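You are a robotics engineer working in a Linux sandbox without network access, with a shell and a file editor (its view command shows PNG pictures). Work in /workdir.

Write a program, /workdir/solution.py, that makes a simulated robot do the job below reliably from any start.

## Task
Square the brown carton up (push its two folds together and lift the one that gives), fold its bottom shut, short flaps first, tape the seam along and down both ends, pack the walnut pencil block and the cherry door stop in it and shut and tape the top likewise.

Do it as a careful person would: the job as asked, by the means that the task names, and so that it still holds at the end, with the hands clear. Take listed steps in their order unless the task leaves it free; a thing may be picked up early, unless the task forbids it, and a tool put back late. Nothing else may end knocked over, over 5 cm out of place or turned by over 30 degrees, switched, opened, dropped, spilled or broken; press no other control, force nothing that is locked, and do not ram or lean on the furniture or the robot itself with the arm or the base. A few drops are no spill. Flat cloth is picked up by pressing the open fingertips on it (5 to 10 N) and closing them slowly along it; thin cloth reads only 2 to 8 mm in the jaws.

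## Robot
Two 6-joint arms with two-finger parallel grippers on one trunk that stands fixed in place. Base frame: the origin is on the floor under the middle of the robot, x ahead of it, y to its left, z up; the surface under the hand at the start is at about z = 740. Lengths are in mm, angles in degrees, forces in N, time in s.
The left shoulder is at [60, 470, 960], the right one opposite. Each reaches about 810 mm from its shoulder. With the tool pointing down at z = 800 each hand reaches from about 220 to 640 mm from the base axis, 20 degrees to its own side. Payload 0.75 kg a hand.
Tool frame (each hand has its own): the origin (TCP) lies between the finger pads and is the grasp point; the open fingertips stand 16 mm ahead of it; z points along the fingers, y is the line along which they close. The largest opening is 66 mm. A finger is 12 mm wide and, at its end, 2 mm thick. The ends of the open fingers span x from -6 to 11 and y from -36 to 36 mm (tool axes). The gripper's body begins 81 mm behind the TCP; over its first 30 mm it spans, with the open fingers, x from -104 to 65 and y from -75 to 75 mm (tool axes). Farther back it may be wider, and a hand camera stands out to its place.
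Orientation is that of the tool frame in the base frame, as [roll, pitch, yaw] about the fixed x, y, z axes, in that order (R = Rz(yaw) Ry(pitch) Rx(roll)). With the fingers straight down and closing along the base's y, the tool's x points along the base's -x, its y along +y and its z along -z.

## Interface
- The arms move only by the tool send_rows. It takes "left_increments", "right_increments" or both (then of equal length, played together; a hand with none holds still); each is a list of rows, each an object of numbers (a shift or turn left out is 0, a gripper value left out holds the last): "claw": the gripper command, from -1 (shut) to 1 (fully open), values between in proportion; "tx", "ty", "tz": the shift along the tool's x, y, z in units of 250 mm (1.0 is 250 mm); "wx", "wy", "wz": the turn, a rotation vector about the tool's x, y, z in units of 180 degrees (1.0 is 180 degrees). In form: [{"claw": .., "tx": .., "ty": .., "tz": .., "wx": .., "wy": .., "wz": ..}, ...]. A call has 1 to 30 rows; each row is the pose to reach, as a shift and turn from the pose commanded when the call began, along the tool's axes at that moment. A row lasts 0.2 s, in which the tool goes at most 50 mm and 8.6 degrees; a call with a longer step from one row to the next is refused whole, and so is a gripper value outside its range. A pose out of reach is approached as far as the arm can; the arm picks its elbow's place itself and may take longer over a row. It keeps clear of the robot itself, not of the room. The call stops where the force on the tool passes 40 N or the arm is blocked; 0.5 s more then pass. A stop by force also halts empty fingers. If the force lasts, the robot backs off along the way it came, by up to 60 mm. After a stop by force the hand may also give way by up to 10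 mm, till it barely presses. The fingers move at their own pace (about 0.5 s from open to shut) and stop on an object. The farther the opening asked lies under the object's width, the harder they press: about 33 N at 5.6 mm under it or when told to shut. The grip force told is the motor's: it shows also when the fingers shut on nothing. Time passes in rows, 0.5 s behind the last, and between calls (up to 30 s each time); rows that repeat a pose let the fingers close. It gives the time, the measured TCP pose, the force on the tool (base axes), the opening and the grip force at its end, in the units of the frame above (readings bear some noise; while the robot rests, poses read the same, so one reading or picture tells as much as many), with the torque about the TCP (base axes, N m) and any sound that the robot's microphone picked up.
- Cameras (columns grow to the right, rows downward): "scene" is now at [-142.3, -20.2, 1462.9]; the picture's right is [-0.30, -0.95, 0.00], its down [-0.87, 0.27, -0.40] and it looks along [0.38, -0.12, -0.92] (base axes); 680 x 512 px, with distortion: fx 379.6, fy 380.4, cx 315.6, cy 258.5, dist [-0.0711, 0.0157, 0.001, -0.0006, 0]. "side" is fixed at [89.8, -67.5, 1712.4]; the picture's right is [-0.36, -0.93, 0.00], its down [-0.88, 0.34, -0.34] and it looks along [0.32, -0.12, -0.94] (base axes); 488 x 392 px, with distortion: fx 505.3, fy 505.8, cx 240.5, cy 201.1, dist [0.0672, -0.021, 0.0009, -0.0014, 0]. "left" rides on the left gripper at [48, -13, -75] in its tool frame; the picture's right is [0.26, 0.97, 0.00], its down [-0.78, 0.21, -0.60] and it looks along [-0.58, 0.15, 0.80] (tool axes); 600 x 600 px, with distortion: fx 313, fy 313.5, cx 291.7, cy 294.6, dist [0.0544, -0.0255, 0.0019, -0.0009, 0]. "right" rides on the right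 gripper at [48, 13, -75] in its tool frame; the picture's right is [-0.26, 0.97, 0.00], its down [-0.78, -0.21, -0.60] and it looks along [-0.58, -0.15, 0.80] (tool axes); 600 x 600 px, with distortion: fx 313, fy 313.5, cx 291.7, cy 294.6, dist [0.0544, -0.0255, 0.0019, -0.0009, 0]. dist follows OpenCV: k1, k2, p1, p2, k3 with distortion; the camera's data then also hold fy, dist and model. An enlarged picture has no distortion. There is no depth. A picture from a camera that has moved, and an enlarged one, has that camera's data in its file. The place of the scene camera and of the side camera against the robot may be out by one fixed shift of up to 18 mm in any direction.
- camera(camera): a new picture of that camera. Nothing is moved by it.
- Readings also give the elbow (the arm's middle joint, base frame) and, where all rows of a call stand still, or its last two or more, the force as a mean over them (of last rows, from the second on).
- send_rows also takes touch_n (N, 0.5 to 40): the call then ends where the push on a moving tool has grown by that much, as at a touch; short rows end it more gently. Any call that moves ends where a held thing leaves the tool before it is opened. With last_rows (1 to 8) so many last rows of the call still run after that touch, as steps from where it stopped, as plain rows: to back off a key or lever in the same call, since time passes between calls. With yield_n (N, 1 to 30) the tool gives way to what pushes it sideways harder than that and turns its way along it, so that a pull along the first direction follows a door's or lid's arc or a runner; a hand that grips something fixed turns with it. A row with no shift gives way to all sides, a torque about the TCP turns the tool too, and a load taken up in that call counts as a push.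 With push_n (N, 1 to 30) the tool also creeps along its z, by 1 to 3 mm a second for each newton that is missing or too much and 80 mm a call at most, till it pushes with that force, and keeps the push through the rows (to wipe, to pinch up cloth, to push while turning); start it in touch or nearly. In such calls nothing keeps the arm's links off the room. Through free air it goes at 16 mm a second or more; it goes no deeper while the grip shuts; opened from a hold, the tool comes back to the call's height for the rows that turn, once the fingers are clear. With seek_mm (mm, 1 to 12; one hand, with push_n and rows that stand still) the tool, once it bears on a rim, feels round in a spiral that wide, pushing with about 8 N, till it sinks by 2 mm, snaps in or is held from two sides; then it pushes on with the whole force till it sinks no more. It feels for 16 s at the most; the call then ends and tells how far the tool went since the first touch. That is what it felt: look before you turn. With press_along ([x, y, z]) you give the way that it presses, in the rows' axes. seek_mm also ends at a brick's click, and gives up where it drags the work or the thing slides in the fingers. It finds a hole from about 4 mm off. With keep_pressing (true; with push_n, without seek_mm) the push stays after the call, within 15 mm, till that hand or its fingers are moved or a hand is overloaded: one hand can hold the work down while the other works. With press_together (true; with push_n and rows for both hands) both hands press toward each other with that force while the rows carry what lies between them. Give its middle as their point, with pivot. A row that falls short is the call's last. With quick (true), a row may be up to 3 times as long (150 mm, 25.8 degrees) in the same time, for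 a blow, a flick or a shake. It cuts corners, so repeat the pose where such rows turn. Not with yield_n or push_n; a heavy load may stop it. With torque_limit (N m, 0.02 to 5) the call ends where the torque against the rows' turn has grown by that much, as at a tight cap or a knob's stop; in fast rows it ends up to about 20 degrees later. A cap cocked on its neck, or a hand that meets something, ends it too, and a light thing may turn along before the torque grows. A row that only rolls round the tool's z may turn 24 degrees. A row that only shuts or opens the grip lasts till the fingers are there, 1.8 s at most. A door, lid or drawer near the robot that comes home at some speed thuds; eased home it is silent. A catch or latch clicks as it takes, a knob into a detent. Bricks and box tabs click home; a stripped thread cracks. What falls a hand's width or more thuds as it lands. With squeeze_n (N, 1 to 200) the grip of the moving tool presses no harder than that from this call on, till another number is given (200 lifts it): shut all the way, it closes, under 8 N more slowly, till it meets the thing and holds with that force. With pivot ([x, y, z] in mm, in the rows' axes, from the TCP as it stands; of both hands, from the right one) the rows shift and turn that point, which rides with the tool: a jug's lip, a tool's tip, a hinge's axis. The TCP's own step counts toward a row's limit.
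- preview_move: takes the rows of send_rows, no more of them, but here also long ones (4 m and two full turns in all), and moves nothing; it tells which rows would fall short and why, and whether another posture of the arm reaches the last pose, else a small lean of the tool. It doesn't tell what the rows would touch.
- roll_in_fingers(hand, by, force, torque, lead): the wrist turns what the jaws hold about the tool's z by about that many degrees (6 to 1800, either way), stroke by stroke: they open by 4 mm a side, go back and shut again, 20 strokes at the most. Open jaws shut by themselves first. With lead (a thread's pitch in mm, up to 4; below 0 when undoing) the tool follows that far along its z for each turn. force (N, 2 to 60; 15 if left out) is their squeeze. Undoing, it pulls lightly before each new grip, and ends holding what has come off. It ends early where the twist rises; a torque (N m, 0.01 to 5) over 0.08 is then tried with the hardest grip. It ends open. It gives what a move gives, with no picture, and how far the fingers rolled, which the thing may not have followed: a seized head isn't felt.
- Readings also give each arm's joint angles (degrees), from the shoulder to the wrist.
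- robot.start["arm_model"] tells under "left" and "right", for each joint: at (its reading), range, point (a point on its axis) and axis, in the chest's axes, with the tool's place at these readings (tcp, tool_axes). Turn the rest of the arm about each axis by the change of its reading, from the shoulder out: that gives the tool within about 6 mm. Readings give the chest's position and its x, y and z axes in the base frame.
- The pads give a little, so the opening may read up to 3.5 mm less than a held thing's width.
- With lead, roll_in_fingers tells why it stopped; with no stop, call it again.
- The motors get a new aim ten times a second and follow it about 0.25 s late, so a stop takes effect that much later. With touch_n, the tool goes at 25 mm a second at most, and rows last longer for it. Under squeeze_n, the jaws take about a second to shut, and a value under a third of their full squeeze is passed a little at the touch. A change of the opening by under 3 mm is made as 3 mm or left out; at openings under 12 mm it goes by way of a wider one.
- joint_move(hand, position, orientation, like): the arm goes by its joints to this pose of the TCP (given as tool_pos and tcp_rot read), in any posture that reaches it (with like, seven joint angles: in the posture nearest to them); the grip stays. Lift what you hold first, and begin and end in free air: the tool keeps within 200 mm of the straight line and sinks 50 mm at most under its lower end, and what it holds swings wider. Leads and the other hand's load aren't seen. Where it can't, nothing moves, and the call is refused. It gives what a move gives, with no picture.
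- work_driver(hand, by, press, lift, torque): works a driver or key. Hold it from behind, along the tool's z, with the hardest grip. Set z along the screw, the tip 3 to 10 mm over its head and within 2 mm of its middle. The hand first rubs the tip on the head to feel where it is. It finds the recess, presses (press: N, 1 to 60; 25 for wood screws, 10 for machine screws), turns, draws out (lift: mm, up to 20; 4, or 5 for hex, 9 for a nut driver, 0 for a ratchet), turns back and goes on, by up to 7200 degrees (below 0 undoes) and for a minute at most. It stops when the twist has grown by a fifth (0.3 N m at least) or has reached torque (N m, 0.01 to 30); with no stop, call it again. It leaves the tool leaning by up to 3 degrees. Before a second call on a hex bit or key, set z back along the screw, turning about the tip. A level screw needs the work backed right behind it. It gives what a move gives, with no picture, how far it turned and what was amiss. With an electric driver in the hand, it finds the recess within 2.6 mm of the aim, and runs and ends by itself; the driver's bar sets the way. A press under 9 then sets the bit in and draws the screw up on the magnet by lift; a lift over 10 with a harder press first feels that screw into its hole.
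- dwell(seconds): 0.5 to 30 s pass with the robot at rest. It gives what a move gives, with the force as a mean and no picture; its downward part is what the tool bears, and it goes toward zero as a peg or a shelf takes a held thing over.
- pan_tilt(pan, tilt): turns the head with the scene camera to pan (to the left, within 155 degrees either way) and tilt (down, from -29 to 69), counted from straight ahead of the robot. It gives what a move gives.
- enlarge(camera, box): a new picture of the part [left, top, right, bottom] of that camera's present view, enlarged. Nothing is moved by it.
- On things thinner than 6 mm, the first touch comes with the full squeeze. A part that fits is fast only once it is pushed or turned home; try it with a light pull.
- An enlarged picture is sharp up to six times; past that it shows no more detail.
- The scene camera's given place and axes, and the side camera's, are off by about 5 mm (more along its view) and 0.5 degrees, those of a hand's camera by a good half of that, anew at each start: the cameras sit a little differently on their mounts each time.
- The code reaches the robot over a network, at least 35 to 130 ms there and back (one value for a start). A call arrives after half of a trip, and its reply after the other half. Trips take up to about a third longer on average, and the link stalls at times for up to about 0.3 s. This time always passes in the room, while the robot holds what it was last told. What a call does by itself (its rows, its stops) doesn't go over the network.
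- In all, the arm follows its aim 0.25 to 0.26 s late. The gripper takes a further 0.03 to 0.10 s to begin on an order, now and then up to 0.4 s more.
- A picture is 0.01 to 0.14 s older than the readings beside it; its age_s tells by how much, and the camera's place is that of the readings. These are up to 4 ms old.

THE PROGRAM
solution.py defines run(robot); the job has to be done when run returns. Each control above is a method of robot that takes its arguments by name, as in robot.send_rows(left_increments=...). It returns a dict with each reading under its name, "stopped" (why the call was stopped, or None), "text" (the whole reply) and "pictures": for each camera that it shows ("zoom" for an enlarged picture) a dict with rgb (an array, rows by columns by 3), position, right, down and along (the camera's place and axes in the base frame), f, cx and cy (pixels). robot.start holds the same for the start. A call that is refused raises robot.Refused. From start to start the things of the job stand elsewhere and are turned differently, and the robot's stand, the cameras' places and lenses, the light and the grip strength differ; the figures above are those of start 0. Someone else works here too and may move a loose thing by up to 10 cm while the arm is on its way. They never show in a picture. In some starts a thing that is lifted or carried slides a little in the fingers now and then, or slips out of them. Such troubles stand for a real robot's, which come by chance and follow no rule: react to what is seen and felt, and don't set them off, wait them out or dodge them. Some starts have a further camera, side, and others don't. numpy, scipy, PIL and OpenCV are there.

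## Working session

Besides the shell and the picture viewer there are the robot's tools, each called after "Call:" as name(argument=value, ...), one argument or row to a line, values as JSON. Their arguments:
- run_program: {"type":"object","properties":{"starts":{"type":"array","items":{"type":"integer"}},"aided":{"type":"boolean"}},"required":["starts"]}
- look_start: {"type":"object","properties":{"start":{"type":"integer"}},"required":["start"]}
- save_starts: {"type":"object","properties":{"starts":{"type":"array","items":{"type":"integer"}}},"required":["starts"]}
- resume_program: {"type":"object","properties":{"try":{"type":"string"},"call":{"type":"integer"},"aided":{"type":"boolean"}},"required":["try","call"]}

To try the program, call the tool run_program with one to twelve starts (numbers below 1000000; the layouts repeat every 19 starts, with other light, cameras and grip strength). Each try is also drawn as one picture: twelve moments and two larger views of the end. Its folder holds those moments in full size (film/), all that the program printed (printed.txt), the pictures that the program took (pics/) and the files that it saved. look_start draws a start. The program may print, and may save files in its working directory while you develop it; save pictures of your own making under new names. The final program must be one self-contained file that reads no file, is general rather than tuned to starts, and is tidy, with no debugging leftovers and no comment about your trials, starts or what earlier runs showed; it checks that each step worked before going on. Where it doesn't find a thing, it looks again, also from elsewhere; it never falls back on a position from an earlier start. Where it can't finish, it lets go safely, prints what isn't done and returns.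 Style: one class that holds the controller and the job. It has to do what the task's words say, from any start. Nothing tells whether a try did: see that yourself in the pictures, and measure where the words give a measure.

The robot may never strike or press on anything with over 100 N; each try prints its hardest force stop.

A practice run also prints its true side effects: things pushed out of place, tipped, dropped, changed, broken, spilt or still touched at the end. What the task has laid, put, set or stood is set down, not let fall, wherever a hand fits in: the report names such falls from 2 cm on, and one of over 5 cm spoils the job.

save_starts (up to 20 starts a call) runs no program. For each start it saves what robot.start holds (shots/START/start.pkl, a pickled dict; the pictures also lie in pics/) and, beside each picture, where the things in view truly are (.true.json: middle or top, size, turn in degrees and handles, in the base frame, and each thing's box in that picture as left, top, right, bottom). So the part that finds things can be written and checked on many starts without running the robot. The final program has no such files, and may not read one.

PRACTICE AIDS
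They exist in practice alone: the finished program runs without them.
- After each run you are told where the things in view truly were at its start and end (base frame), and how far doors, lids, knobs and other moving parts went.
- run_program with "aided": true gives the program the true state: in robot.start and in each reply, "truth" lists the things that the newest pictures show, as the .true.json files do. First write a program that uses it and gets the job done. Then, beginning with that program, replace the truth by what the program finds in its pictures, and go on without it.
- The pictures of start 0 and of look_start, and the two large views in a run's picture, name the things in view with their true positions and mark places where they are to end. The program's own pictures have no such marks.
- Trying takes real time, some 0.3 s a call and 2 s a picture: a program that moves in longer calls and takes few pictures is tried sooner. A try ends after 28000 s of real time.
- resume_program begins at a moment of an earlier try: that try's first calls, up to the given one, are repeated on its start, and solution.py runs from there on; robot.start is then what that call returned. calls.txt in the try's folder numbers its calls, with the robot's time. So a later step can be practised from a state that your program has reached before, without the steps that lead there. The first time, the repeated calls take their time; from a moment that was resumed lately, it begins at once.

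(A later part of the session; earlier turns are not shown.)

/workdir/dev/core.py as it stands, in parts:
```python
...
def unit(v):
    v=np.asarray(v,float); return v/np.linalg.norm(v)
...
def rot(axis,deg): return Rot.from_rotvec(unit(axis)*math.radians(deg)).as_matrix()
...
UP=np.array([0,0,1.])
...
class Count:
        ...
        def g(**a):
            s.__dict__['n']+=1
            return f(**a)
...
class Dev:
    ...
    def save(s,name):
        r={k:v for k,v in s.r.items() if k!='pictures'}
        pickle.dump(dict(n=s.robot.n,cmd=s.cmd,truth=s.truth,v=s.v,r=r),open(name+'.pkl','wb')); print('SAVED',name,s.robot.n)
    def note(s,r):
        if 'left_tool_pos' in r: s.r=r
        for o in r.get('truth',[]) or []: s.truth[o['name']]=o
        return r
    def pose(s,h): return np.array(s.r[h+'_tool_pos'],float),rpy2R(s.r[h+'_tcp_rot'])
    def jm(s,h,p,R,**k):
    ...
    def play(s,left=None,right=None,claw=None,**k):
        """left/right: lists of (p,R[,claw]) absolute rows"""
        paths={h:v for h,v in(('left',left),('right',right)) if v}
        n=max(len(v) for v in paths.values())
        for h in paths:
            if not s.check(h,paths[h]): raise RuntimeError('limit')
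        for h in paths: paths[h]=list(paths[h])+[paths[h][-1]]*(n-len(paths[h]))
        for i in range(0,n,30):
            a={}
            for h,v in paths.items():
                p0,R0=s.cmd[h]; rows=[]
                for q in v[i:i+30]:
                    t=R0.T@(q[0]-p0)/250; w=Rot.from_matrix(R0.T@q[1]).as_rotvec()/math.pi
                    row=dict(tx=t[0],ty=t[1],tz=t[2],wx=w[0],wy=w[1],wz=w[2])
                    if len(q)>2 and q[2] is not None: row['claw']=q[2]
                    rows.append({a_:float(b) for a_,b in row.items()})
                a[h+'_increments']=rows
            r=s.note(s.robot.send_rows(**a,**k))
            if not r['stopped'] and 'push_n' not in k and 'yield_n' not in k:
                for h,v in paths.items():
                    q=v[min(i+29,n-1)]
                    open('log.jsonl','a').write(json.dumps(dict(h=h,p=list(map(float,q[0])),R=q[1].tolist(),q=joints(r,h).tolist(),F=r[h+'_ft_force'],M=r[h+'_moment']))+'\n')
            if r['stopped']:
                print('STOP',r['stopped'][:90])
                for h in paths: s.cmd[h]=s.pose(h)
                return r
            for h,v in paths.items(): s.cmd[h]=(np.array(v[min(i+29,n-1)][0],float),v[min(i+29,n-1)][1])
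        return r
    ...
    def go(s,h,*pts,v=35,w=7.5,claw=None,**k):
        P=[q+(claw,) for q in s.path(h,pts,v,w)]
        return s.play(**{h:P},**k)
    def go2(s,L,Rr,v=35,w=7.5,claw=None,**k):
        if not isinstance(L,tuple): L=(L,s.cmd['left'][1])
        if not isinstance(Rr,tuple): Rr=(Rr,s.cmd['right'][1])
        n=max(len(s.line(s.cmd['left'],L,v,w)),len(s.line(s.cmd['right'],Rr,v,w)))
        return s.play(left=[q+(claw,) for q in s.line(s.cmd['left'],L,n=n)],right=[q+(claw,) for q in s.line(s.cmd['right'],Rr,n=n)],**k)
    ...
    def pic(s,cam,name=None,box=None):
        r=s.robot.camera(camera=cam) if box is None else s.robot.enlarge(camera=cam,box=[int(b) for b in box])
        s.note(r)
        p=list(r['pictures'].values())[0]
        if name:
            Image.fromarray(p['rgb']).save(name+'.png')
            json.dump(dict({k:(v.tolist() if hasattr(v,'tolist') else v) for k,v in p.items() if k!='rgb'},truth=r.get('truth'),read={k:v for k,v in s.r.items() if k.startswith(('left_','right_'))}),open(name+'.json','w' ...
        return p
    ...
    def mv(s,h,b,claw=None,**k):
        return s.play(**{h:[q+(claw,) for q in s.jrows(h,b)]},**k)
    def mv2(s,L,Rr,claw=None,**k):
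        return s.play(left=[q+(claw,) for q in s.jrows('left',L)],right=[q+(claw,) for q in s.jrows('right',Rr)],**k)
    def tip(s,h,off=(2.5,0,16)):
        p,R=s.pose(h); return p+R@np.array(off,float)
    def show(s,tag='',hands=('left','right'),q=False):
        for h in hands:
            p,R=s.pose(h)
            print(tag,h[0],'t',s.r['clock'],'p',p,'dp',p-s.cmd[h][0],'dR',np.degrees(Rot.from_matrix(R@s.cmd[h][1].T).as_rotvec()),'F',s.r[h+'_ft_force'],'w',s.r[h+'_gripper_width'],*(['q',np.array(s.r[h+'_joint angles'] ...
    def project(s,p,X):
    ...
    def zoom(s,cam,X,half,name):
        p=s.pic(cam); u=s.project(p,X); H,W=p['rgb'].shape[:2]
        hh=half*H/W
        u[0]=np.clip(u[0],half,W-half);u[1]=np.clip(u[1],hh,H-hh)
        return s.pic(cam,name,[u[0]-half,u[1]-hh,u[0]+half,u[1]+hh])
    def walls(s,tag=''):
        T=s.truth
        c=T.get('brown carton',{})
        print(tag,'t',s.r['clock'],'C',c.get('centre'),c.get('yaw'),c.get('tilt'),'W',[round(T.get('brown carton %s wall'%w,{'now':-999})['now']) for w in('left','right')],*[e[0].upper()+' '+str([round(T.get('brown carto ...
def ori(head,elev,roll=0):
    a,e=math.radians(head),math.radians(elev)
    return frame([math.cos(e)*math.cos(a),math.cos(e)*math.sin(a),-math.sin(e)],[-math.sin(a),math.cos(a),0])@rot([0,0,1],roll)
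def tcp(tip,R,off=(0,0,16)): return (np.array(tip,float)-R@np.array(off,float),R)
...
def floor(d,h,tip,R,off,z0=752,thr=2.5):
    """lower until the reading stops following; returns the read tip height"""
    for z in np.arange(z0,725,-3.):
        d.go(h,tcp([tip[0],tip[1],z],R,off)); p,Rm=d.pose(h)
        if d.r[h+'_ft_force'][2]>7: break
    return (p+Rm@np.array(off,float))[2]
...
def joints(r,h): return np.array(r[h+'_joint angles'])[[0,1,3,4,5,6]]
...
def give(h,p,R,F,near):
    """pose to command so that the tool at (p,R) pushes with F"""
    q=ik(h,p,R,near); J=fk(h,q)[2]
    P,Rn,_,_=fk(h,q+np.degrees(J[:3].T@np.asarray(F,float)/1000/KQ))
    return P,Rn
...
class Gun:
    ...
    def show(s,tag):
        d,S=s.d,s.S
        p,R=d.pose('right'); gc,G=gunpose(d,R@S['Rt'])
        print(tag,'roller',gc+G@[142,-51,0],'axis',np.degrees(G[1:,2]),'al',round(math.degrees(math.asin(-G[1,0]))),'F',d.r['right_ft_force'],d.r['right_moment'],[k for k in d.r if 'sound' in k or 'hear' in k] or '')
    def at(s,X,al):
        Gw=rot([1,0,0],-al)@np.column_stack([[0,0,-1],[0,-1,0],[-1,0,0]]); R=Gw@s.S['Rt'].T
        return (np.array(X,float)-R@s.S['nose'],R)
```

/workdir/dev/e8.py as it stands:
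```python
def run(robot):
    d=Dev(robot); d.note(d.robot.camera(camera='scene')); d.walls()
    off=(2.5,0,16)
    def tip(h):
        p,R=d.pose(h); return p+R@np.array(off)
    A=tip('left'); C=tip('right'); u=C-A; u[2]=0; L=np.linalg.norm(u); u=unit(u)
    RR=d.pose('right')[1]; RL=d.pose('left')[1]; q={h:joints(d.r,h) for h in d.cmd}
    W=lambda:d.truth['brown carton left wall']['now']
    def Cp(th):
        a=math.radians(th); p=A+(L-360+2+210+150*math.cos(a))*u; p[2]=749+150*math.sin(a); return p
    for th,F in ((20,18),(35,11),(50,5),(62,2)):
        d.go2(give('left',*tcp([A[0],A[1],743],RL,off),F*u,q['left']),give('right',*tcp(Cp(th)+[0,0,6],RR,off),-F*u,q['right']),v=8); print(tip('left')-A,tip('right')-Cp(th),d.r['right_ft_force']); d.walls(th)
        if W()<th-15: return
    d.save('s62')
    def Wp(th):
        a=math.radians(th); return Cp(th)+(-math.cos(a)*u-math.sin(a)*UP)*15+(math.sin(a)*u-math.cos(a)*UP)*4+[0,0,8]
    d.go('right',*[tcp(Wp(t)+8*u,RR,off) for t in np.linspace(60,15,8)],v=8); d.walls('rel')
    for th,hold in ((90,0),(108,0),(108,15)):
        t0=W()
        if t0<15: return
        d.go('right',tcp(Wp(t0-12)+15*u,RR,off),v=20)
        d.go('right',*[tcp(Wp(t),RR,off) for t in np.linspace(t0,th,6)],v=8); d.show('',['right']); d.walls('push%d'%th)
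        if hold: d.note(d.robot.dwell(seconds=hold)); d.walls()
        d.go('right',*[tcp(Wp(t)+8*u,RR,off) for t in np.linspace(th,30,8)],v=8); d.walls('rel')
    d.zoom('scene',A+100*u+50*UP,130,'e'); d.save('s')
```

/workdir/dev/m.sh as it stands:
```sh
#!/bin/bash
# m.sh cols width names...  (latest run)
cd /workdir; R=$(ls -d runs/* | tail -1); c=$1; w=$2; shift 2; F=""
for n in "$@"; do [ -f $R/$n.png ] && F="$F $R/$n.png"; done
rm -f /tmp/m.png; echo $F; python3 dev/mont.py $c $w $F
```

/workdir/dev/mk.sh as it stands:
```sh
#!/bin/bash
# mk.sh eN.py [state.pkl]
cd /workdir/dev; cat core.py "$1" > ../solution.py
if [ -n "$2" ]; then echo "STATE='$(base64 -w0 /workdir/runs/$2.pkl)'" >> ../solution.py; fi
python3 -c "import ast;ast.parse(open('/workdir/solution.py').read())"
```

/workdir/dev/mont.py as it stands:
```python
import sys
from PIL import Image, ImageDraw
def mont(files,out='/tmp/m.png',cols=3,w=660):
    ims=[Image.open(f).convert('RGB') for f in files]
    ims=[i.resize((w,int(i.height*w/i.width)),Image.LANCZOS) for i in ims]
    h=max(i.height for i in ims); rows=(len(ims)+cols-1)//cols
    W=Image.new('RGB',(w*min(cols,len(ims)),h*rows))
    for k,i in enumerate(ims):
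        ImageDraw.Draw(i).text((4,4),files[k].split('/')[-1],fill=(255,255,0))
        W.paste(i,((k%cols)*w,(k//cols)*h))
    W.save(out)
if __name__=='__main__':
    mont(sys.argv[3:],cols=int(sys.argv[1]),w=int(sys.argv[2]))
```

```bash
cd /workdir/dev; cat > dry.py <<'E'
"""dry.py [start]: run solution.py against a perfect kinematic robot"""
import sys,os,pickle,json,runpy,base64,tempfile
import numpy as np
os.chdir(tempfile.mkdtemp())
M=runpy.run_path('/workdir/solution.py'); G=M['run'].__globals__
n=int(sys.argv[1]) if len(sys.argv)>1 else 15
class Fake:
    class Refused(Exception): pass
    def __init__(s):
        s.r=pickle.load(open(f'/workdir/shots/{n}/start.pkl','rb')); s.pics=s.r['pictures']
        s.r['truth']=json.load(open(f'/workdir/shots/{n}/pics/000_scene.true.json'))['things']
        s.p={h:(np.array(s.r[h+'_tool_pos']),G['rpy2R'](s.r[h+'_tcp_rot'])) for h in('left','right')}
        if G.get('STATE'):
            st=pickle.loads(base64.b64decode(G['STATE'])); s.p=dict(st['cmd']); s.r.update(st.get('r',{})); s.r['truth']=list(st['truth'].values())
        s.start=s.rep()
    def rep(s,**k):
        r=dict(s.r,stopped=None,text='',**k)
        for h,(p,R) in s.p.items():
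            r[h+'_tool_pos']=list(p); r[h+'_tcp_rot']=list(G['R2rpy'](R)); q=G['ik'](h,p,R); r[h+'_joint angles']=list(np.insert(q,2,0))
            r[h+'_ft_force']=[0,0,float(max(0,3*(741-(p+16*R[:,2])[2])))]
        return r
    def send_rows(s,**a):
        for h in s.p:
            rows=a.get(h+'_increments')
            if rows:
                w=rows[-1]; p,R=s.p[h]
                s.p[h]=(p+R@np.array([w['tx'],w['ty'],w['tz']])*250,R@G['Rot'].from_rotvec(np.array([w['wx'],w['wy'],w['wz']])*np.pi).as_matrix())
        return s.rep()
    def joint_move(s,hand,position,orientation,**k): s.p[hand]=(np.array(position),G['rpy2R'](orientation)); return s.rep()
    def camera(s,camera): return s.rep(pictures={camera:s.pics[camera]})
    def enlarge(s,camera,box): return s.rep(pictures={'zoom':s.pics[camera]})
    def __getattr__(s,k): return lambda **a:s.rep()
import io,contextlib
o=io.StringIO()
try:
    with contextlib.redirect_stdout(o): M['run'](Fake())
    print('dry ok')
except Exception as e:
    import traceback; print(o.getvalue()[-400:]); print(''.join(traceback.format_exc().splitlines(True)[-9:]))
E
python3 - <<'E'
s=open('core.py').read()
s=s.replace("Gw=rot([1,0,0],-al)@np.column_stack([[0,0,-1],[0,-1,0],[-1,0,0]]); R=Gw@s.S['Rt'].T","Gw=rot(UP,s.S.get('yaw',0))@rot([1,0,0],-al)@np.column_stack([[0,0,-1],[0,-1,0],[-1,0,0]]); R=Gw@s.S['Rt'].T")
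open('core.py','w').write(s)
E
cat > e10.py <<'E'
def run(robot):
    d=Dev(robot); d.pic('scene'); c=d.v['c']; g=Gun(d); x=c[0]; d.v['yaw']=-25; u=rot(UP,-25)@[0,1,0]
    def at(s,z,al): return g.at(np.array([x-15,-200,z])+s*u,al)
    d.go('right',at(0,790,0),at(0,790,-25),at(0,790,-45)); g.show('a')
    for z in (775,768,762,757):
        d.go('right',at(0,z,-45),v=5); g.show(z)
    d.zoom('left',[x,-200,760],90,'a'); d.zoom('scene',[x,-200,760],50,'b')
    for y in (15,30):
        d.go('right',at(y,757,-45),v=5); g.show(y)
    d.zoom('left',[x,-180,760],90,'c')
    d.go('right',at(30,759,-20),at(30,760,0),v=10); g.show(10)
    d.go('right',at(60,760,0),v=5); g.show(-140)
    d.zoom('side',[x,-170,760],70,'d'); d.save('laid')
    d.go('right',at(-40,760,0),v=5); g.show(-240)
    d.zoom('side',[x,-200,760],70,'e')
    d.go('right',at(-40,800,0),v=5); g.show('raise'); d.zoom('scene',[x,-200,760],70,'f')
    print([k for k in d.truth if 'carton' not in k])
E
./mk.sh e10.py 022_start15/above; python3 dry.py
```

```text
dry ok
```

Call:
resume_program(
  try="022_start15",
  call=18,
  aided=true,
)

```text
start 15: the program ran to its end; ended at 59 s after 24 calls; force stops 0; side effects: order left is still touched; order gun is still touched; picture: runs/024_start15/film.png
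truly, at the start (base frame, mm): brown carton middle [445.0, -130.0, 742.0], turned -90.0 degrees; walnut pencil block middle [553.0, 168.0, 759.0], turned -99.0 degrees; brown carton inside top [400.0, -130.0, 818.0], turned -90.0 degrees; cherry door stop middle [381.0, 168.0, 757.0], turned 78.0 degrees; brown carton left bottom flap middle [360.0, -100.0, 748.0], turned to 0.0 degrees (shut 90.0, open 0.0); brown carton front bottom flap middle [356.0, -130.0, 742.0], turned to 0.0 degrees (shut 90.0, open 0.0); brown carton left wall middle [445.0, -100.0, 748.0], turned to 2.0 degrees (shut 90.0, open 0.0); brown carton back bottom flap middle [356.0, -280.0, 751.0], turned to 0.0 degrees (shut 90.0, open 0.0); brown carton back wall middle [445.0, -280.0, 751.0], turned to 178.0 degrees (shut 90.0, open 0.0); brown carton right bottom flap middle [360.0, -310.0, 744.0], turned to -0.0 degrees (shut 90.0, open 0.0); brown carton left top flap middle [530.0, -100.0, 748.0], turned to 0.0 degrees (shut 90.0, open 0.0); brown carton front top flap middle [534.0, -130.0, 742.0], turned to 0.0 degrees (shut 90.0, open 0.0); brown carton right wall middle [445.0, -310.0, 744.0], turned to 2.0 degrees (shut 90.0, open 0.0); brown carton back top flap middle [534.0, -280.0, 751.0], turned to 0.0 degrees (shut 90.0, open 0.0); red tape gun middle [465.0, -480.0, 769.0], turned 0.0 degrees; carton leaflet middle [745.0, -130.0, 873.0], turned -90.0 degrees
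truly, at the end (base frame, mm): brown carton middle [449.0, -136.0, 742.0], turned -91.0 degrees; walnut pencil block middle [553.0, 168.0, 759.0], turned -99.0 degrees; brown carton inside top [404.0, -135.0, 819.0], turned -91.0 degrees; cherry door stop middle [381.0, 168.0, 757.0], turned 78.0 degrees; brown carton left wall middle [450.0, -105.0, 748.0], turned to 2.0 degrees (shut 90.0, open 0.0); red tape gun middle [378.0, -277.0, 938.0], turned 153.0 degrees; brown carton left top flap middle [534.0, -107.0, 748.0], turned to 0.0 degrees (shut 90.0, open 0.0); brown carton left bottom flap middle [365.0, -104.0, 748.0], turned to 0.0 degrees (shut 90.0, open 0.0); brown carton front top flap middle [538.0, -137.0, 742.0], turned to 0.0 degrees (shut 90.0, open 0.0); brown carton front bottom flap middle [360.0, -134.0, 742.0], turned to 0.1 degrees (shut 90.0, open 0.0); brown carton back wall middle [446.0, -285.0, 751.0], turned to 178.0 degrees (shut 90.0, open 0.0); brown carton back bottom flap middle [357.0, -284.0, 751.0], turned to 0.2 degrees (shut 90.0, open 0.0); brown carton back top flap middle [535.0, -287.0, 751.0], turned to 0.0 degrees (shut 90.0, open 0.0); brown carton right wall middle [445.0, -316.0, 744.0], turned to 2.0 degrees (shut 90.0, open 0.0); brown carton right bottom flap middle [360.0, -314.0, 744.0], turned to -0.0 degrees (shut 90.0, open 0.0); brown carton right top flap middle [530.0, -317.0, 744.0], turned to -0.0 degrees (shut 90.0, open 0.0)
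truly, parts that move: brown carton left bottom flap turns from 90 (shut) to 0 (open) degrees: 0 at the start, 0 to 0 on the way, 0 at the end; brown carton front bottom flap turns from 90 (shut) to 0 (open) degrees: 0 at the start, 0 to 0.1 on the way, 0.1 at the end; brown carton left wall turns from 90 (shut) to 0 (open) degrees: 2 at the start, 2 to 2 on the way, 2 at the end; brown carton back bottom flap turns from 90 (shut) to 0 (open) degrees: 0 at the start, 0 to 0.2 on the way, 0.2 at the end; brown carton back wall turns from 90 (shut) to 0 (open) degrees: 178 at the start, 178 to 178 on the way, 178 at the end; brown carton right bottom flap turns from 90 (shut) to 0 (open) degrees: -0 at the start, -0 to -0 on the way, -0 at the end; brown carton left top flap turns from 90 (shut) to 0 (open) degrees: 0 at the start, 0 to 0 on the way, 0 at the end; brown carton front top flap turns from 90 (shut) to 0 (open) degrees: 0 at the start, 0 to 0 on the way, 0 at the end
a roller [ 422.8 -185.   788. ] axis [22.6  0.9] al -41 F [-0.8, -0.2, -2.0] [-0.21, 0.12, -0.01] 
775 roller [ 422.3 -183.6  775.4] axis [22.3  1. ] al -41 F [-2.0, -0.9, 1.8] [-0.21, 0.3, 0.05] 
768 roller [ 419.  -183.1  777.1] axis [20.5  2. ] al -43 F [-4.3, -5.0, 12.4] [-0.13, 0.28, 0.01] 
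762 roller [ 414.4 -181.7  778.3] axis [18.5  3. ] al -44 F [-4.6, -6.6, 17.8] [-0.14, 0.25, 0.02] 
757 roller [ 414.5 -181.7  779.9] axis [18.4  4. ] al -45 F [-4.4, -8.1, 22.8] [-0.12, 0.16, 0.01] 
15 roller [ 410.9 -169.9  779.8] axis [16.5  6. ] al -46 F [-4.4, -9.0, 20.1] [0.03, -0.07, -0.01] 
30 roller [ 407.6 -155.3  780. ] axis [14.3  7. ] al -46 F [-2.6, -9.3, 18.8] [-0.04, -0.06, 0.09] 
10 roller [ 410.9 -152.8  767.6] axis [25.9 10.9] al -6 F [-2.3, -2.6, -4.0] [0.09, -0.15, 0.02] 
-140 roller [ 421.1 -127.1  768.5] axis [25.3 10.9] al -6 F [-2.3, -2.9, -4.4] [0.06, -0.12, 0.07] 
SAVED laid 36
-240 roller [ 381.9 -210.8  765.6] axis [25.9 10.9] al -6 F [2.5, 3.4, -1.9] [0.14, -0.07, -0.14] 
raise roller [ 377.7 -219.7  798.4] axis [26.4 10.9] al -5 F [1.2, 0.7, -6.8] [0.07, -0.18, 0.06] 
['walnut pencil block', 'cherry door stop', 'red tape gun']
```

```bash
cd /workdir; dev/m.sh 3 500 a b c d e f
```

```text
runs/024_start15/a.png runs/024_start15/b.png runs/024_start15/c.png runs/024_start15/d.png runs/024_start15/e.png runs/024_start15/f.png
```

View /tmp/m.png

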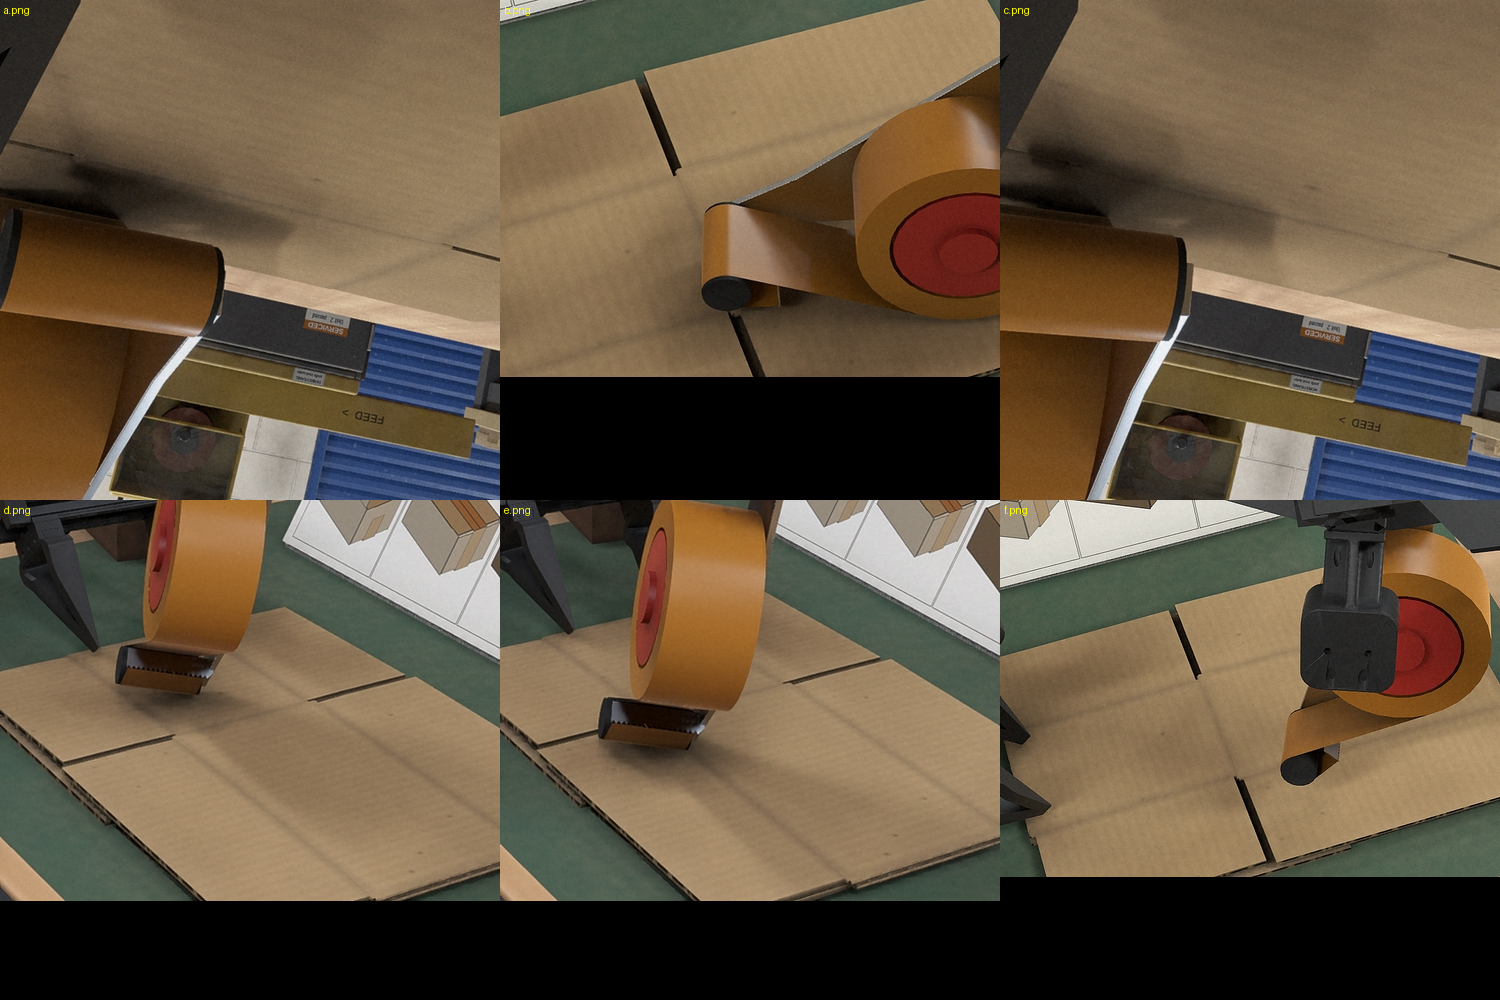

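```bash
cd /workdir/dev; cat > e11.py <<'E'
def run(robot):
    d=Dev(robot)
    d.note(d.robot.pan_tilt(pan=-8,tilt=55))
    def cf():
        c=np.array(d.truth['brown carton']['centre']); a=math.radians(d.truth['brown carton']['yaw']); u=np.array([math.cos(a),math.sin(a),0]); c[2]=0
        w=np.array([-u[1],u[0],0]); return (lambda s,t,z:c+(s-105)*u+t*w+z*UP),u,math.degrees(a)
    W=lambda:d.truth['brown carton left wall']['now']
    P,u,hd=cf(); RL=ori(-70,62); RR=ori(70,62); oL=oR=(11,0,16)
    d.mv2(tcp(P(40,0,830),RL,oL),tcp(P(260,0,830),RR,oR),claw=-1)
    d.go2(tcp(P(40,0,760),RL,oL),tcp(P(260,0,762),RR,oR),v=20); d.go2(tcp(P(40,0,746),RL,oL),tcp(P(260,0,750),RR,oR),v=8); d.show('press')
    d.go2(tcp([410,20-40,746],RL,oL),tcp([410,20-260,750],RR,oR),v=8); d.show('drag')
    d.go2(d.cmd['left'][0]+70*UP,d.cmd['right'][0]+70*UP); d.walls()
    P,u,hd=cf(); off={'left':(2.5,0,16),'right':(2.5,0,16)}
    RL=ori(hd+10,58,90); RR=ori(hd+180-20,56); oL=oR=(2.5,0,16)
    d.mv2(tcp(P(-16,0,820),RL,oL),tcp(P(378,0,820),RR,oR)); d.show('',q=True)
    d.go2(tcp(P(-16,0,762),RL,oL),tcp(P(378,0,766),RR,oR),v=20)
    zl=floor(d,'left',P(-16,0,0),RL,oL); zr=floor(d,'right',P(378,0,0),RR,oR,z0=757); print('floor',zl,zr)
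    tipz=lambda h:d.tip(h)[2]
    for dzl,dzr in ((1,1),(1,3),(3,0)):
        P,u,hd=cf()
        d.go2(tcp(P(-14,0,765),RL,oL),tcp(P(378,0,769),RR,oR),v=10)
        want={'left':zl+dzl+.5,'right':zr+dzr+.5}; z={h:v+3 for h,v in want.items()}
        for i in range(3):
            d.go2(tcp(P(-12,0,z['left']),RL,oL),tcp(P(376,0,z['right']),RR,oR),v=5)
            for h in z: z[h]-=0.8*(tipz(h)-want[h])
        print('heights',tipz('left')-zl,tipz('right')-zr)
        q={h:joints(d.r,h) for h in z}
        L0=tcp(P(-2,0,z['left']),RL,oL); R0=tcp(P(367,0,z['right']),RR,oR)
        d.go2(L0,R0,v=3)
        def step(F,lift):
            dirn=unit(360*u+lift*UP)
            d.go2(give('left',L0[0],RL,F*dirn,q['left']),give('right',R0[0]+lift*UP,RR,-F*dirn,q['right']),v=3)
            print(F,lift,'z',round(tipz('left')-zl,1),round(tipz('right')-zr,1),'gap',round(np.linalg.norm(d.pose('left')[0]-d.pose('right')[0])),d.r['left_ft_force'],d.r['right_ft_force'],W())
        for F,lift in((12,0),(18,15),(24,22),(26,35)):
            step(F,lift)
            if d.r['stopped']: return
        if W()>6: break
        step(12,0); step(0,0); d.walls()
    else: return
    def Cp(th,r=150):
        a=math.radians(th); return R0[0]+(r*math.cos(a)-150)*u+(r*math.sin(a)-5)*UP
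    for th,F in ((25,15),(38,9),(52,5),(66,2)):
        d.go2(give('left',*L0,F*u,q['left']),give('right',Cp(th)+[0,0,6],RR,-F*u,q['right']),v=8); d.walls(th)
        if W()<th-15: return
    d.v.update(L0=L0,R0=R0,u=u); d.save('s66')
    RL2=ori(hd+10,42,90)
    d.go2(tcp(d.cmd['left'][0]+RL@oL,RL2,oL),(Cp(80,145)+[0,0,6],RR),v=8); d.walls(80)
    d.go('left',d.cmd['left'][0]+[0,0,12],d.cmd['left'][0]+[-10,150,110]); d.walls('free')
    for th in (90,100,110,120,135):
        d.go('right',Cp(th,142)+[0,0,4],v=8); d.walls(th)
    d.pic('scene','over'); d.save('over')
    d.go('right',*[Cp(t,142)+[0,-8,10] for t in (120,105,90,75,60)],v=8); d.walls('rel')
    d.go('right',d.cmd['right'][0]+[0,-50,60]); d.walls('rel')
    d.pic('scene','e'); d.save('e')
E
./mk.sh e11.py; sed -i "s/^    W=lambda:d.truth\['brown carton left wall'\]\['now'\]/    W=lambda:d.truth['brown carton left wall']['now'] if d.r['text'] else 90/" e11.py; ./mk.sh e11.py; python3 dry.py
```

```text
0, 742.0] -90.0 0 W [2, 2] B [0, 0, 0, 0] T [0, -999, 0, 0]
38 t 0.0 C [445.0, -130.0, 742.0] -90.0 0 W [2, 2] B [0, 0, 0, 0] T [0, -999, 0, 0]
52 t 0.0 C [445.0, -130.0, 742.0] -90.0 0 W [2, 2] B [0, 0, 0, 0] T [0, -999, 0, 0]
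66 t 0.0 C [445.0, -130.0, 742.0] -90.0 0 W [2, 2] B [0, 0, 0, 0] T [0, -999, 0, 0]
SAVED s66 35
LIMIT left [437.5 -17.3 751.9] [  45.1   52.4   78.1   60.6   26.  -175.5]

    d.go2(tcp(d.cmd['left'][0]+RL@oL,RL2,oL),(Cp(80,145)+[0,0,6],RR),v=8); d.walls(80)
    ~~~~~^^^^^^^^^^^^^^^^^^^^^^^^^^^^^^^^^^^^^^^^^^^^^^^^^^^^^^^^^^^^^^^^
  File "/workdir/solution.py", line 103, in go2
    return s.play(left=[q+(claw,) for q in s.line(s.cmd['left'],L,n=n)],right=[q+(claw,) for q in s.line(s.cmd['right'],Rr,n=n)],**k)
           ~~~~~~^^^^^^^^^^^^^^^^^^^^^^^^^^^^^^^^^^^^^^^^^^^^^^^^^^^^^^^^^^^^^^^^^^^^^^^^^^^^^^^^^^^^^^^^^^^^^^^^^^^^^^^^^^^^^^^^^^^^
  File "/workdir/solution.py", line 62, in play
    if not s.check(h,paths[h]): raise RuntimeError('limit')
                                ^^^^^^^^^^^^^^^^^^^^^^^^^^^
RuntimeError: limit
```

```bash
cd /workdir/dev; sed -i 's/ori(hd+10,58,90)/ori(hd+10,58,-90)/; s/ori(hd+10,42,90)/ori(hd+10,42,-90)/' e11.py; ./mk.sh e11.py; python3 dry.py
```

```text
dry ok
```

Call:
run_program(
  starts=[15],
  aided=true,
)

```text
start 15: the program ran to its end; ended at 64 s after 46 calls; force stops 0; side effects: none; picture: runs/025_start15/film.png
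truly, at the start (base frame, mm): brown carton middle [445.0, -130.0, 742.0], turned -90.0 degrees; walnut pencil block middle [553.0, 168.0, 759.0], turned -99.0 degrees; brown carton inside top [400.0, -130.0, 818.0], turned -90.0 degrees; cherry door stop middle [381.0, 168.0, 757.0], turned 78.0 degrees; brown carton left bottom flap middle [360.0, -100.0, 748.0], turned to 0.0 degrees (shut 90.0, open 0.0); brown carton front bottom flap middle [356.0, -130.0, 742.0], turned to 0.0 degrees (shut 90.0, open 0.0); brown carton left wall middle [445.0, -100.0, 748.0], turned to 2.0 degrees (shut 90.0, open 0.0); brown carton back bottom flap middle [356.0, -280.0, 751.0], turned to 0.0 degrees (shut 90.0, open 0.0); brown carton back wall middle [445.0, -280.0, 751.0], turned to 178.0 degrees (shut 90.0, open 0.0); brown carton right bottom flap middle [360.0, -310.0, 744.0], turned to -0.0 degrees (shut 90.0, open 0.0); brown carton left top flap middle [530.0, -100.0, 748.0], turned to 0.0 degrees (shut 90.0, open 0.0); brown carton front top flap middle [534.0, -130.0, 742.0], turned to 0.0 degrees (shut 90.0, open 0.0); brown carton right wall middle [445.0, -310.0, 744.0], turned to 2.0 degrees (shut 90.0, open 0.0); brown carton back top flap middle [534.0, -280.0, 751.0], turned to 0.0 degrees (shut 90.0, open 0.0); red tape gun middle [465.0, -480.0, 769.0], turned 0.0 degrees; carton leaflet middle [745.0, -130.0, 873.0], turned -90.0 degrees
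truly, at the end (base frame, mm): brown carton middle [410.0, -30.0, 742.0], turned -87.0 degrees; walnut pencil block middle [553.0, 168.0, 759.0], turned -99.0 degrees; brown carton inside top [365.0, -32.0, 819.0], turned -87.0 degrees; cherry door stop middle [383.0, 168.0, 759.0], turned 53.0 degrees; brown carton left wall middle [408.0, 8.0, 778.0], turned to 25.4 degrees (shut 90.0, open 0.0); brown carton left top flap middle [493.0, 12.0, 778.0], turned to 0.1 degrees (shut 90.0, open 0.0); brown carton left bottom flap middle [323.0, 5.0, 778.0], turned to 0.1 degrees (shut 90.0, open 0.0); brown carton right wall middle [417.0, -203.0, 774.0], turned to 25.4 degrees (shut 90.0, open 0.0); brown carton back wall middle [416.0, -165.0, 810.0], turned to 154.6 degrees (shut 90.0, open 0.0); brown carton right bottom flap middle [332.0, -207.0, 774.0], turned to -0.0 degrees (shut 90.0, open 0.0); brown carton back bottom flap middle [327.0, -169.0, 810.0], turned to 0.0 degrees (shut 90.0, open 0.0); brown carton right top flap middle [502.0, -199.0, 774.0], turned to -0.0 degrees (shut 90.0, open 0.0); red tape gun middle [465.0, -480.0, 769.0], turned 0.0 degrees; brown carton back top flap middle [504.0, -161.0, 810.0], turned to 0.0 degrees (shut 90.0, open 0.0); brown carton front top flap middle [498.0, -26.0, 742.0], turned to -0.0 degrees (shut 90.0, open 0.0); brown carton front bottom flap middle [321.0, -34.0, 742.0], turned to -0.0 degrees (shut 90.0, open 0.0)
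truly, parts that move: brown carton left bottom flap turns from 90 (shut) to 0 (open) degrees: 0 at the start, 0 to 0.1 on the way, 0.1 at the end; brown carton front bottom flap turns from 90 (shut) to 0 (open) degrees: 0 at the start, 0 to 0 on the way, -0 at the end; brown carton left wall turns from 90 (shut) to 0 (open) degrees: 2 at the start, 2 to 82.3 on the way, 25.4 at the end; brown carton back bottom flap turns from 90 (shut) to 0 (open) degrees: 0 at the start, 0 to 0 on the way, 0 at the end; brown carton back wall turns from 90 (shut) to 0 (open) degrees: 178 at the start, 97.7 to 178 on the way, 154.6 at the end; brown carton right bottom flap turns from 90 (shut) to 0 (open) degrees: -0 at the start, -0 to -0 on the way, -0 at the end; brown carton left top flap turns from 90 (shut) to 0 (open) degrees: 0 at the start, 0 to 0.1 on the way, 0.1 at the end; brown carton front top flap turns from 90 (shut) to 0 (open) degrees: 0 at the start, 0 to 0 on the way, -0 at the end
press l t 7.1 p [444.7 -69.3 770.6] dp [-1.1 -2.2  5.3] dR [ 0.1  0.1 -0.1] F [-2.3, 3.0, 1.2] w 0.0
press r t 7.1 p [ 447.2 -279.6  773.5] dp [1.4 3.3 4.2] dR [ 0.7 -0.4  0.1] F [-0.5, -0.6, 1.7] w 0.0
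drag l t 9.3 p [412.5 -27.  768.8] dp [ 1.7 -4.9  3.5] dR [-0.5 -0.3 -0.2] F [4.4, -4.7, 3.9] w 0.0
drag r t 9.3 p [ 421.9 -242.4  773.2] dp [11.1 -4.5  3.9] dR [ 0.6 -0.9 -1.1] F [4.2, -2.2, 5.6] w 0.0
 t 10.3 C [416.0, -92.0, 742.0] -88.0 0 W [2, 2] B [0, 0, 0, 0] T [0, -999, 0, 0]
 l t 13.4 p [409.9  36.2 824.3] dp [-2.6 -1.5 -9.3] dR [ 0.7  0.7 -0.3] F [2.2, -2.8, -2.0] w 0.0 q [45. 36. 90. 33. 32. 32.]
 r t 13.4 p [ 423.9 -366.4  831. ] dp [ 0.5  5.  -3.7] dR [0.6 0.7 0.1] F [2.9, 0.6, -1.4] w 0.0 q [  -1.   17.  124.   54.   42. -115.]
floor 740.4251454988491 745.9351489078815
heights 0.7193608695622515 1.900180096300005
12 0 z 1.6 1.6 gap 383 [-1.9, 11.8, 1.1] [0.2, -11.6, 1.8] 2.0
18 15 z 2.6 10.4 gap 382 [-1.3, 16.9, 0.3] [2.6, -14.9, -2.2] 5.2
24 22 z 4.7 18.2 gap 381 [-2.8, 24.0, 0.9] [1.8, -21.3, -1.1] 8.7
26 35 z 5.9 29.9 gap 380 [-1.2, 22.5, -0.6] [0.0, -20.2, 0.3] 13.4
25 t 41.1 C [419.0, -90.0, 743.0] -89.0 1 W [26, 26] B [0, 0, 0, 0] T [0, -999, 0, 0]
38 t 42.5 C [417.0, -90.0, 742.0] -89.0 0 W [38, 38] B [0, 0, 0, 0] T [0, -999, 0, 0]
52 t 43.9 C [416.0, -90.0, 742.0] -89.0 0 W [50, 50] B [0, 0, 0, 0] T [0, -999, 0, 0]
66 t 45.3 C [416.0, -90.0, 742.0] -88.0 0 W [63, 63] B [0, 0, 0, 0] T [0, -999, 0, 0]
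SAVED s66 35
80 t 46.9 C [424.0, -92.0, 749.0] -92.0 4 W [82, 82] B [0, 0, 0, 0] T [0, -999, 0, 0]
free t 48.9 C [410.0, -30.0, 742.0] -87.0 0 W [25, 25] B [0, 0, 0, 0] T [0, -999, 0, 0]
90 t 50.3 C [410.0, -30.0, 742.0] -87.0 0 W [25, 25] B [0, 0, 0, 0] T [0, -999, 0, 0]
100 t 51.7 C [410.0, -30.0, 742.0] -87.0 0 W [25, 25] B [0, 0, 0, 0] T [0, -999, 0, 0]
110 t 53.1 C [410.0, -30.0, 742.0] -87.0 0 W [25, 25] B [0, 0, 0, 0] T [0, -999, 0, 0]
120 t 54.5 C [410.0, -30.0, 742.0] -87.0 0 W [25, 25] B [0, 0, 0, 0] T [0, -999, 0, 0]
135 t 56.1 C [410.0, -30.0, 742.0] -87.0 0 W [25, 25] B [0, 0, 0, 0] T [0, -999, 0, 0]
SAVED over 43
rel t 62.3 C [410.0, -30.0, 742.0] -87.0 0 W [25, 25] B [0, 0, 0, 0] T [0, -999, 0, 0]
rel t 63.5 C [410.0, -30.0, 742.0] -87.0 0 W [25, 25] B [0, 0, 0, 0] T [0, -999, 0, 0]
SAVED e 46
```

```bash
cd /workdir/dev; cat >> core.py <<'E'
def cframe(d):
    c=np.array(d.truth['brown carton']['centre']); a=math.radians(d.truth['brown carton']['yaw']); u=np.array([math.cos(a),math.sin(a),0]); c[2]=0
    w=np.array([-u[1],u[0],0]); return (lambda s,t,z:c+(s-105)*u+t*w+z*UP),u,math.degrees(a)
def ang(d,n): return d.truth['brown carton '+n]['now']
E
cat > e12.py <<'E'
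def run(robot):
    d=Dev(robot); d.pic('scene'); P,u,hd=cframe(d)
    RL=ori(-70,55); o=(11,0,16); RR=ori(45,48,-90); oR=(2.5,0,16)
    d.mv('right',tcp(P(235,-150,860),RR,oR)); d.mv('left',tcp(P(160,20,880),RL,o))
    d.go('right',tcp(P(235,-140,785),RR,oR),tcp(P(235,-116,785),RR,oR),v=10); d.show('',['right']); d.walls()
    d.go('left',tcp(P(160,20,810),RL,o),tcp(P(165,20,775),RL,o),tcp(P(170,20,745),RL,o),v=6); d.show('',['left']); d.walls()
    d.pic('scene','a')
    def arc(a,r=62): a=math.radians(a); return tcp(P(235,-50-r*math.cos(a)-4*math.sin(a),749+r*math.sin(a)+2),RR,oR)
    last=35
    for top,hold in ((60,0),(90,0),(90,20),(120,0),(150,0)):
        d.go('right',*[arc(a) for a in np.arange(last,top+1,10)],v=10); m=ang(d,'back bottom flap')
        if hold: d.note(d.robot.dwell(seconds=hold))
        last=max(15,top-90)
        d.go('right',*[arc(a) for a in np.arange(top,last-1,-10)],v=8); print('bent',m,'hold',hold,'rest',ang(d,'back bottom flap'),'finger at',last,ang(d,'right bottom flap'))
        if d.r['stopped']: break
    d.note(d.robot.dwell(seconds=10)); d.pic('scene','e'); d.walls()
E
./mk.sh e12.py 025_start15/e; python3 dry.py
```

```text
0.] F [0, 0, 0.0] w 0.0
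 t 63.5 C [410.0, -30.0, 742.0] -87.0 0 W [25, 25] B [0, 0, 0, 0] T [0, -999, 0, 0]
 l t 63.5 p [433.3 -93.7 764.4] dp [ 0. -0. -0.] dR [-0. -0.  0.] F [0, 0, 0.0] w 0.0
 t 63.5 C [410.0, -30.0, 742.0] -87.0 0 W [25, 25] B [0, 0, 0, 0] T [0, -999, 0, 0]
bent 0.0 hold 0 rest 0.0 finger at 15 -0.0
LIMIT right [ 348.2 -168.7  824.7] [  46.9   14.9  135.5 -174.2   12.5   85.7]

    d.go('right',*[arc(a) for a in np.arange(last,top+1,10)],v=10); m=ang(d,'back bottom flap')
    ~~~~^^^^^^^^^^^^^^^^^^^^^^^^^^^^^^^^^^^^^^^^^^^^^^^^^^^^^^^^^^
  File "/workdir/solution.py", line 98, in go
    return s.play(**{h:P},**k)
           ~~~~~~^^^^^^^^^^^^^
  File "/workdir/solution.py", line 62, in play
    if not s.check(h,paths[h]): raise RuntimeError('limit')
                                ^^^^^^^^^^^^^^^^^^^^^^^^^^^
RuntimeError: limit
```

```bash
cd /workdir/dev; sed -i 's/RR=ori(45,48,-90)/RR=ori(15,58,90)/' e12.py; ./mk.sh e12.py 025_start15/e; python3 dry.py
```

```text
    d.mv('right',tcp(P(235,-150,860),RR,oR)); d.mv('left',tcp(P(160,20,880),RL,o))
    ~~~~^^^^^^^^^^^^^^^^^^^^^^^^^^^^^^^^^^^^
  File "/workdir/solution.py", line 128, in mv
    return s.play(**{h:[q+(claw,) for q in s.jrows(h,b)]},**k)
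                                           ~~~~~~~^^^^^
  File "/workdir/solution.py", line 121, in jrows
    if qb is None or margin(h,qb)<2: raise RuntimeError('unreachable %s %s %s'%(h,b[0],qb))
                                     ^^^^^^^^^^^^^^^^^^^^^^^^^^^^^^^^^^^^^^^^^^^^^^^^^^^^^^
RuntimeError: unreachable right [ 259.5 -172.3  873.6] [  70.2    3.1  132.2  -48.7   35.4 -176.4]
```

```bash
cd /workdir/dev; for o in "15,58,-90" "75,55,-90" "75,55,90" "25,62,-90"; do sed -i "s/RR=ori([-0-9,]*); oR/RR=ori($o); oR/" e12.py; ./mk.sh e12.py 025_start15/e; r=$(python3 dry.py | tail -2); echo $o $r; [ "$r" = "dry ok" ] && break; done
```

```text
15,58,-90 dry ok
```

Call:
resume_program(
  try="025_start15",
  call=46,
  aided=true,
)

```text
start 15: the program ran to its end; ended at 131 s after 19 calls; force stops 0; side effects: order back is still touched; picture: runs/026_start15/film.png
truly, at the start (base frame, mm): brown carton middle [445.0, -130.0, 742.0], turned -90.0 degrees; walnut pencil block middle [553.0, 168.0, 759.0], turned -99.0 degrees; brown carton inside top [400.0, -130.0, 818.0], turned -90.0 degrees; cherry door stop middle [381.0, 168.0, 757.0], turned 78.0 degrees; brown carton left bottom flap middle [360.0, -100.0, 748.0], turned to 0.0 degrees (shut 90.0, open 0.0); brown carton front bottom flap middle [356.0, -130.0, 742.0], turned to 0.0 degrees (shut 90.0, open 0.0); brown carton left wall middle [445.0, -100.0, 748.0], turned to 2.0 degrees (shut 90.0, open 0.0); brown carton back bottom flap middle [356.0, -280.0, 751.0], turned to 0.0 degrees (shut 90.0, open 0.0); brown carton back wall middle [445.0, -280.0, 751.0], turned to 178.0 degrees (shut 90.0, open 0.0); brown carton right bottom flap middle [360.0, -310.0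, 744.0], turned to -0.0 degrees (shut 90.0, open 0.0); brown carton left top flap middle [530.0, -100.0, 748.0], turned to 0.0 degrees (shut 90.0, open 0.0); brown carton front top flap middle [534.0, -130.0, 742.0], turned to 0.0 degrees (shut 90.0, open 0.0); brown carton right wall middle [445.0, -310.0, 744.0], turned to 2.0 degrees (shut 90.0, open 0.0); brown carton back top flap middle [534.0, -280.0, 751.0], turned to 0.0 degrees (shut 90.0, open 0.0); red tape gun middle [465.0, -480.0, 769.0], turned 0.0 degrees; carton leaflet middle [745.0, -130.0, 873.0], turned -90.0 degrees
truly, at the end (base frame, mm): brown carton middle [413.0, -33.0, 742.0], turned -88.0 degrees; walnut pencil block middle [553.0, 168.0, 759.0], turned -99.0 degrees; brown carton inside top [368.0, -35.0, 818.0], turned -88.0 degrees; cherry door stop middle [383.0, 168.0, 759.0], turned 53.0 degrees; brown carton front top flap middle [501.0, -29.0, 742.0], turned to 0.0 degrees (shut 90.0, open 0.0); brown carton left wall middle [411.0, -3.0, 748.0], turned to 2.0 degrees (shut 90.0, open 0.0); brown carton back wall middle [419.0, -183.0, 751.0], turned to 178.0 degrees (shut 90.0, open 0.0); brown carton left top flap middle [496.0, 1.0, 748.0], turned to 0.1 degrees (shut 90.0, open 0.0); brown carton back top flap middle [507.0, -179.0, 751.0], turned to 0.0 degrees (shut 90.0, open 0.0); brown carton back bottom flap middle [330.0, -186.0, 751.0], turned to 0.0 degrees (shut 90.0, open 0.0); brown carton right wall middle [420.0, -213.0, 744.0], turned to 2.0 degrees (shut 90.0, open 0.0); brown carton front bottom flap middle [324.0, -36.0, 742.0], turned to 0.0 degrees (shut 90.0, open 0.0); brown carton right bottom flap middle [335.0, -216.0, 744.0], turned to -0.0 degrees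 (shut 90.0, open 0.0); brown carton left bottom flap middle [326.0, -6.0, 748.0], turned to 0.1 degrees (shut 90.0, open 0.0); carton leaflet middle [745.0, -130.0, 873.0], turned -90.0 degrees; red tape gun middle [465.0, -480.0, 769.0], turned 0.0 degrees
truly, parts that move: brown carton left bottom flap turns from 90 (shut) to 0 (open) degrees: 0 at the start, 0 to 0.1 on the way, 0.1 at the end; brown carton front bottom flap turns from 90 (shut) to 0 (open) degrees: 0 at the start, 0 to 0 on the way, 0 at the end; brown carton left wall turns from 90 (shut) to 0 (open) degrees: 2 at the start, 2 to 82.3 on the way, 2 at the end; brown carton back bottom flap turns from 90 (shut) to 0 (open) degrees: 0 at the start, 0 to 0 on the way, 0 at the end; brown carton back wall turns from 90 (shut) to 0 (open) degrees: 178 at the start, 97.7 to 178 on the way, 178 at the end; brown carton right bottom flap turns from 90 (shut) to 0 (open) degrees: -0 at the start, -0 to -0 on the way, -0 at the end; brown carton left top flap turns from 90 (shut) to 0 (open) degrees: 0 at the start, 0 to 0.1 on the way, 0.1 at the end; brown carton front top flap turns from 90 (shut) to 0 (open) degrees: 0 at the start, 0 to 0 on the way, 0 at the end
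 r t 72.3 p [ 268.5 -163.2  815.6] dp [-23.6   2.5  17. ] dR [ 0.8 -0.6  0.2] F [0.1, 0.4, 1.6] w 0.0
 t 72.3 C [410.0, -30.0, 742.0] -87.0 0 W [25, 25] B [0, 0, 0, 0] T [0, -999, 0, 0]
 l t 77.7 p [436.3 -94.9 773.7] dp [ 3.  -1.2  9.3] dR [-0.3 -0.1  0.1] F [-4.4, 5.0, 6.0] w 0.0
 t 77.7 C [412.0, -31.0, 742.0] -88.0 0 W [2, 2] B [0, 0, 0, 0] T [0, -999, 0, 0]
bent 0.0 hold 0 rest 0.0 finger at 15 -0.0
bent 0.0 hold 0 rest 0.0 finger at 15 -0.0
bent 0.0 hold 20 rest 0.0 finger at 15 -0.0
bent 0.0 hold 0 rest 0.0 finger at 30 -0.0
bent 0.0 hold 0 rest 0.0 finger at 60 -0.0
 t 131.1 C [413.0, -33.0, 742.0] -88.0 0 W [2, 2] B [0, 0, 0, 0] T [0, -999, 0, 0]
```

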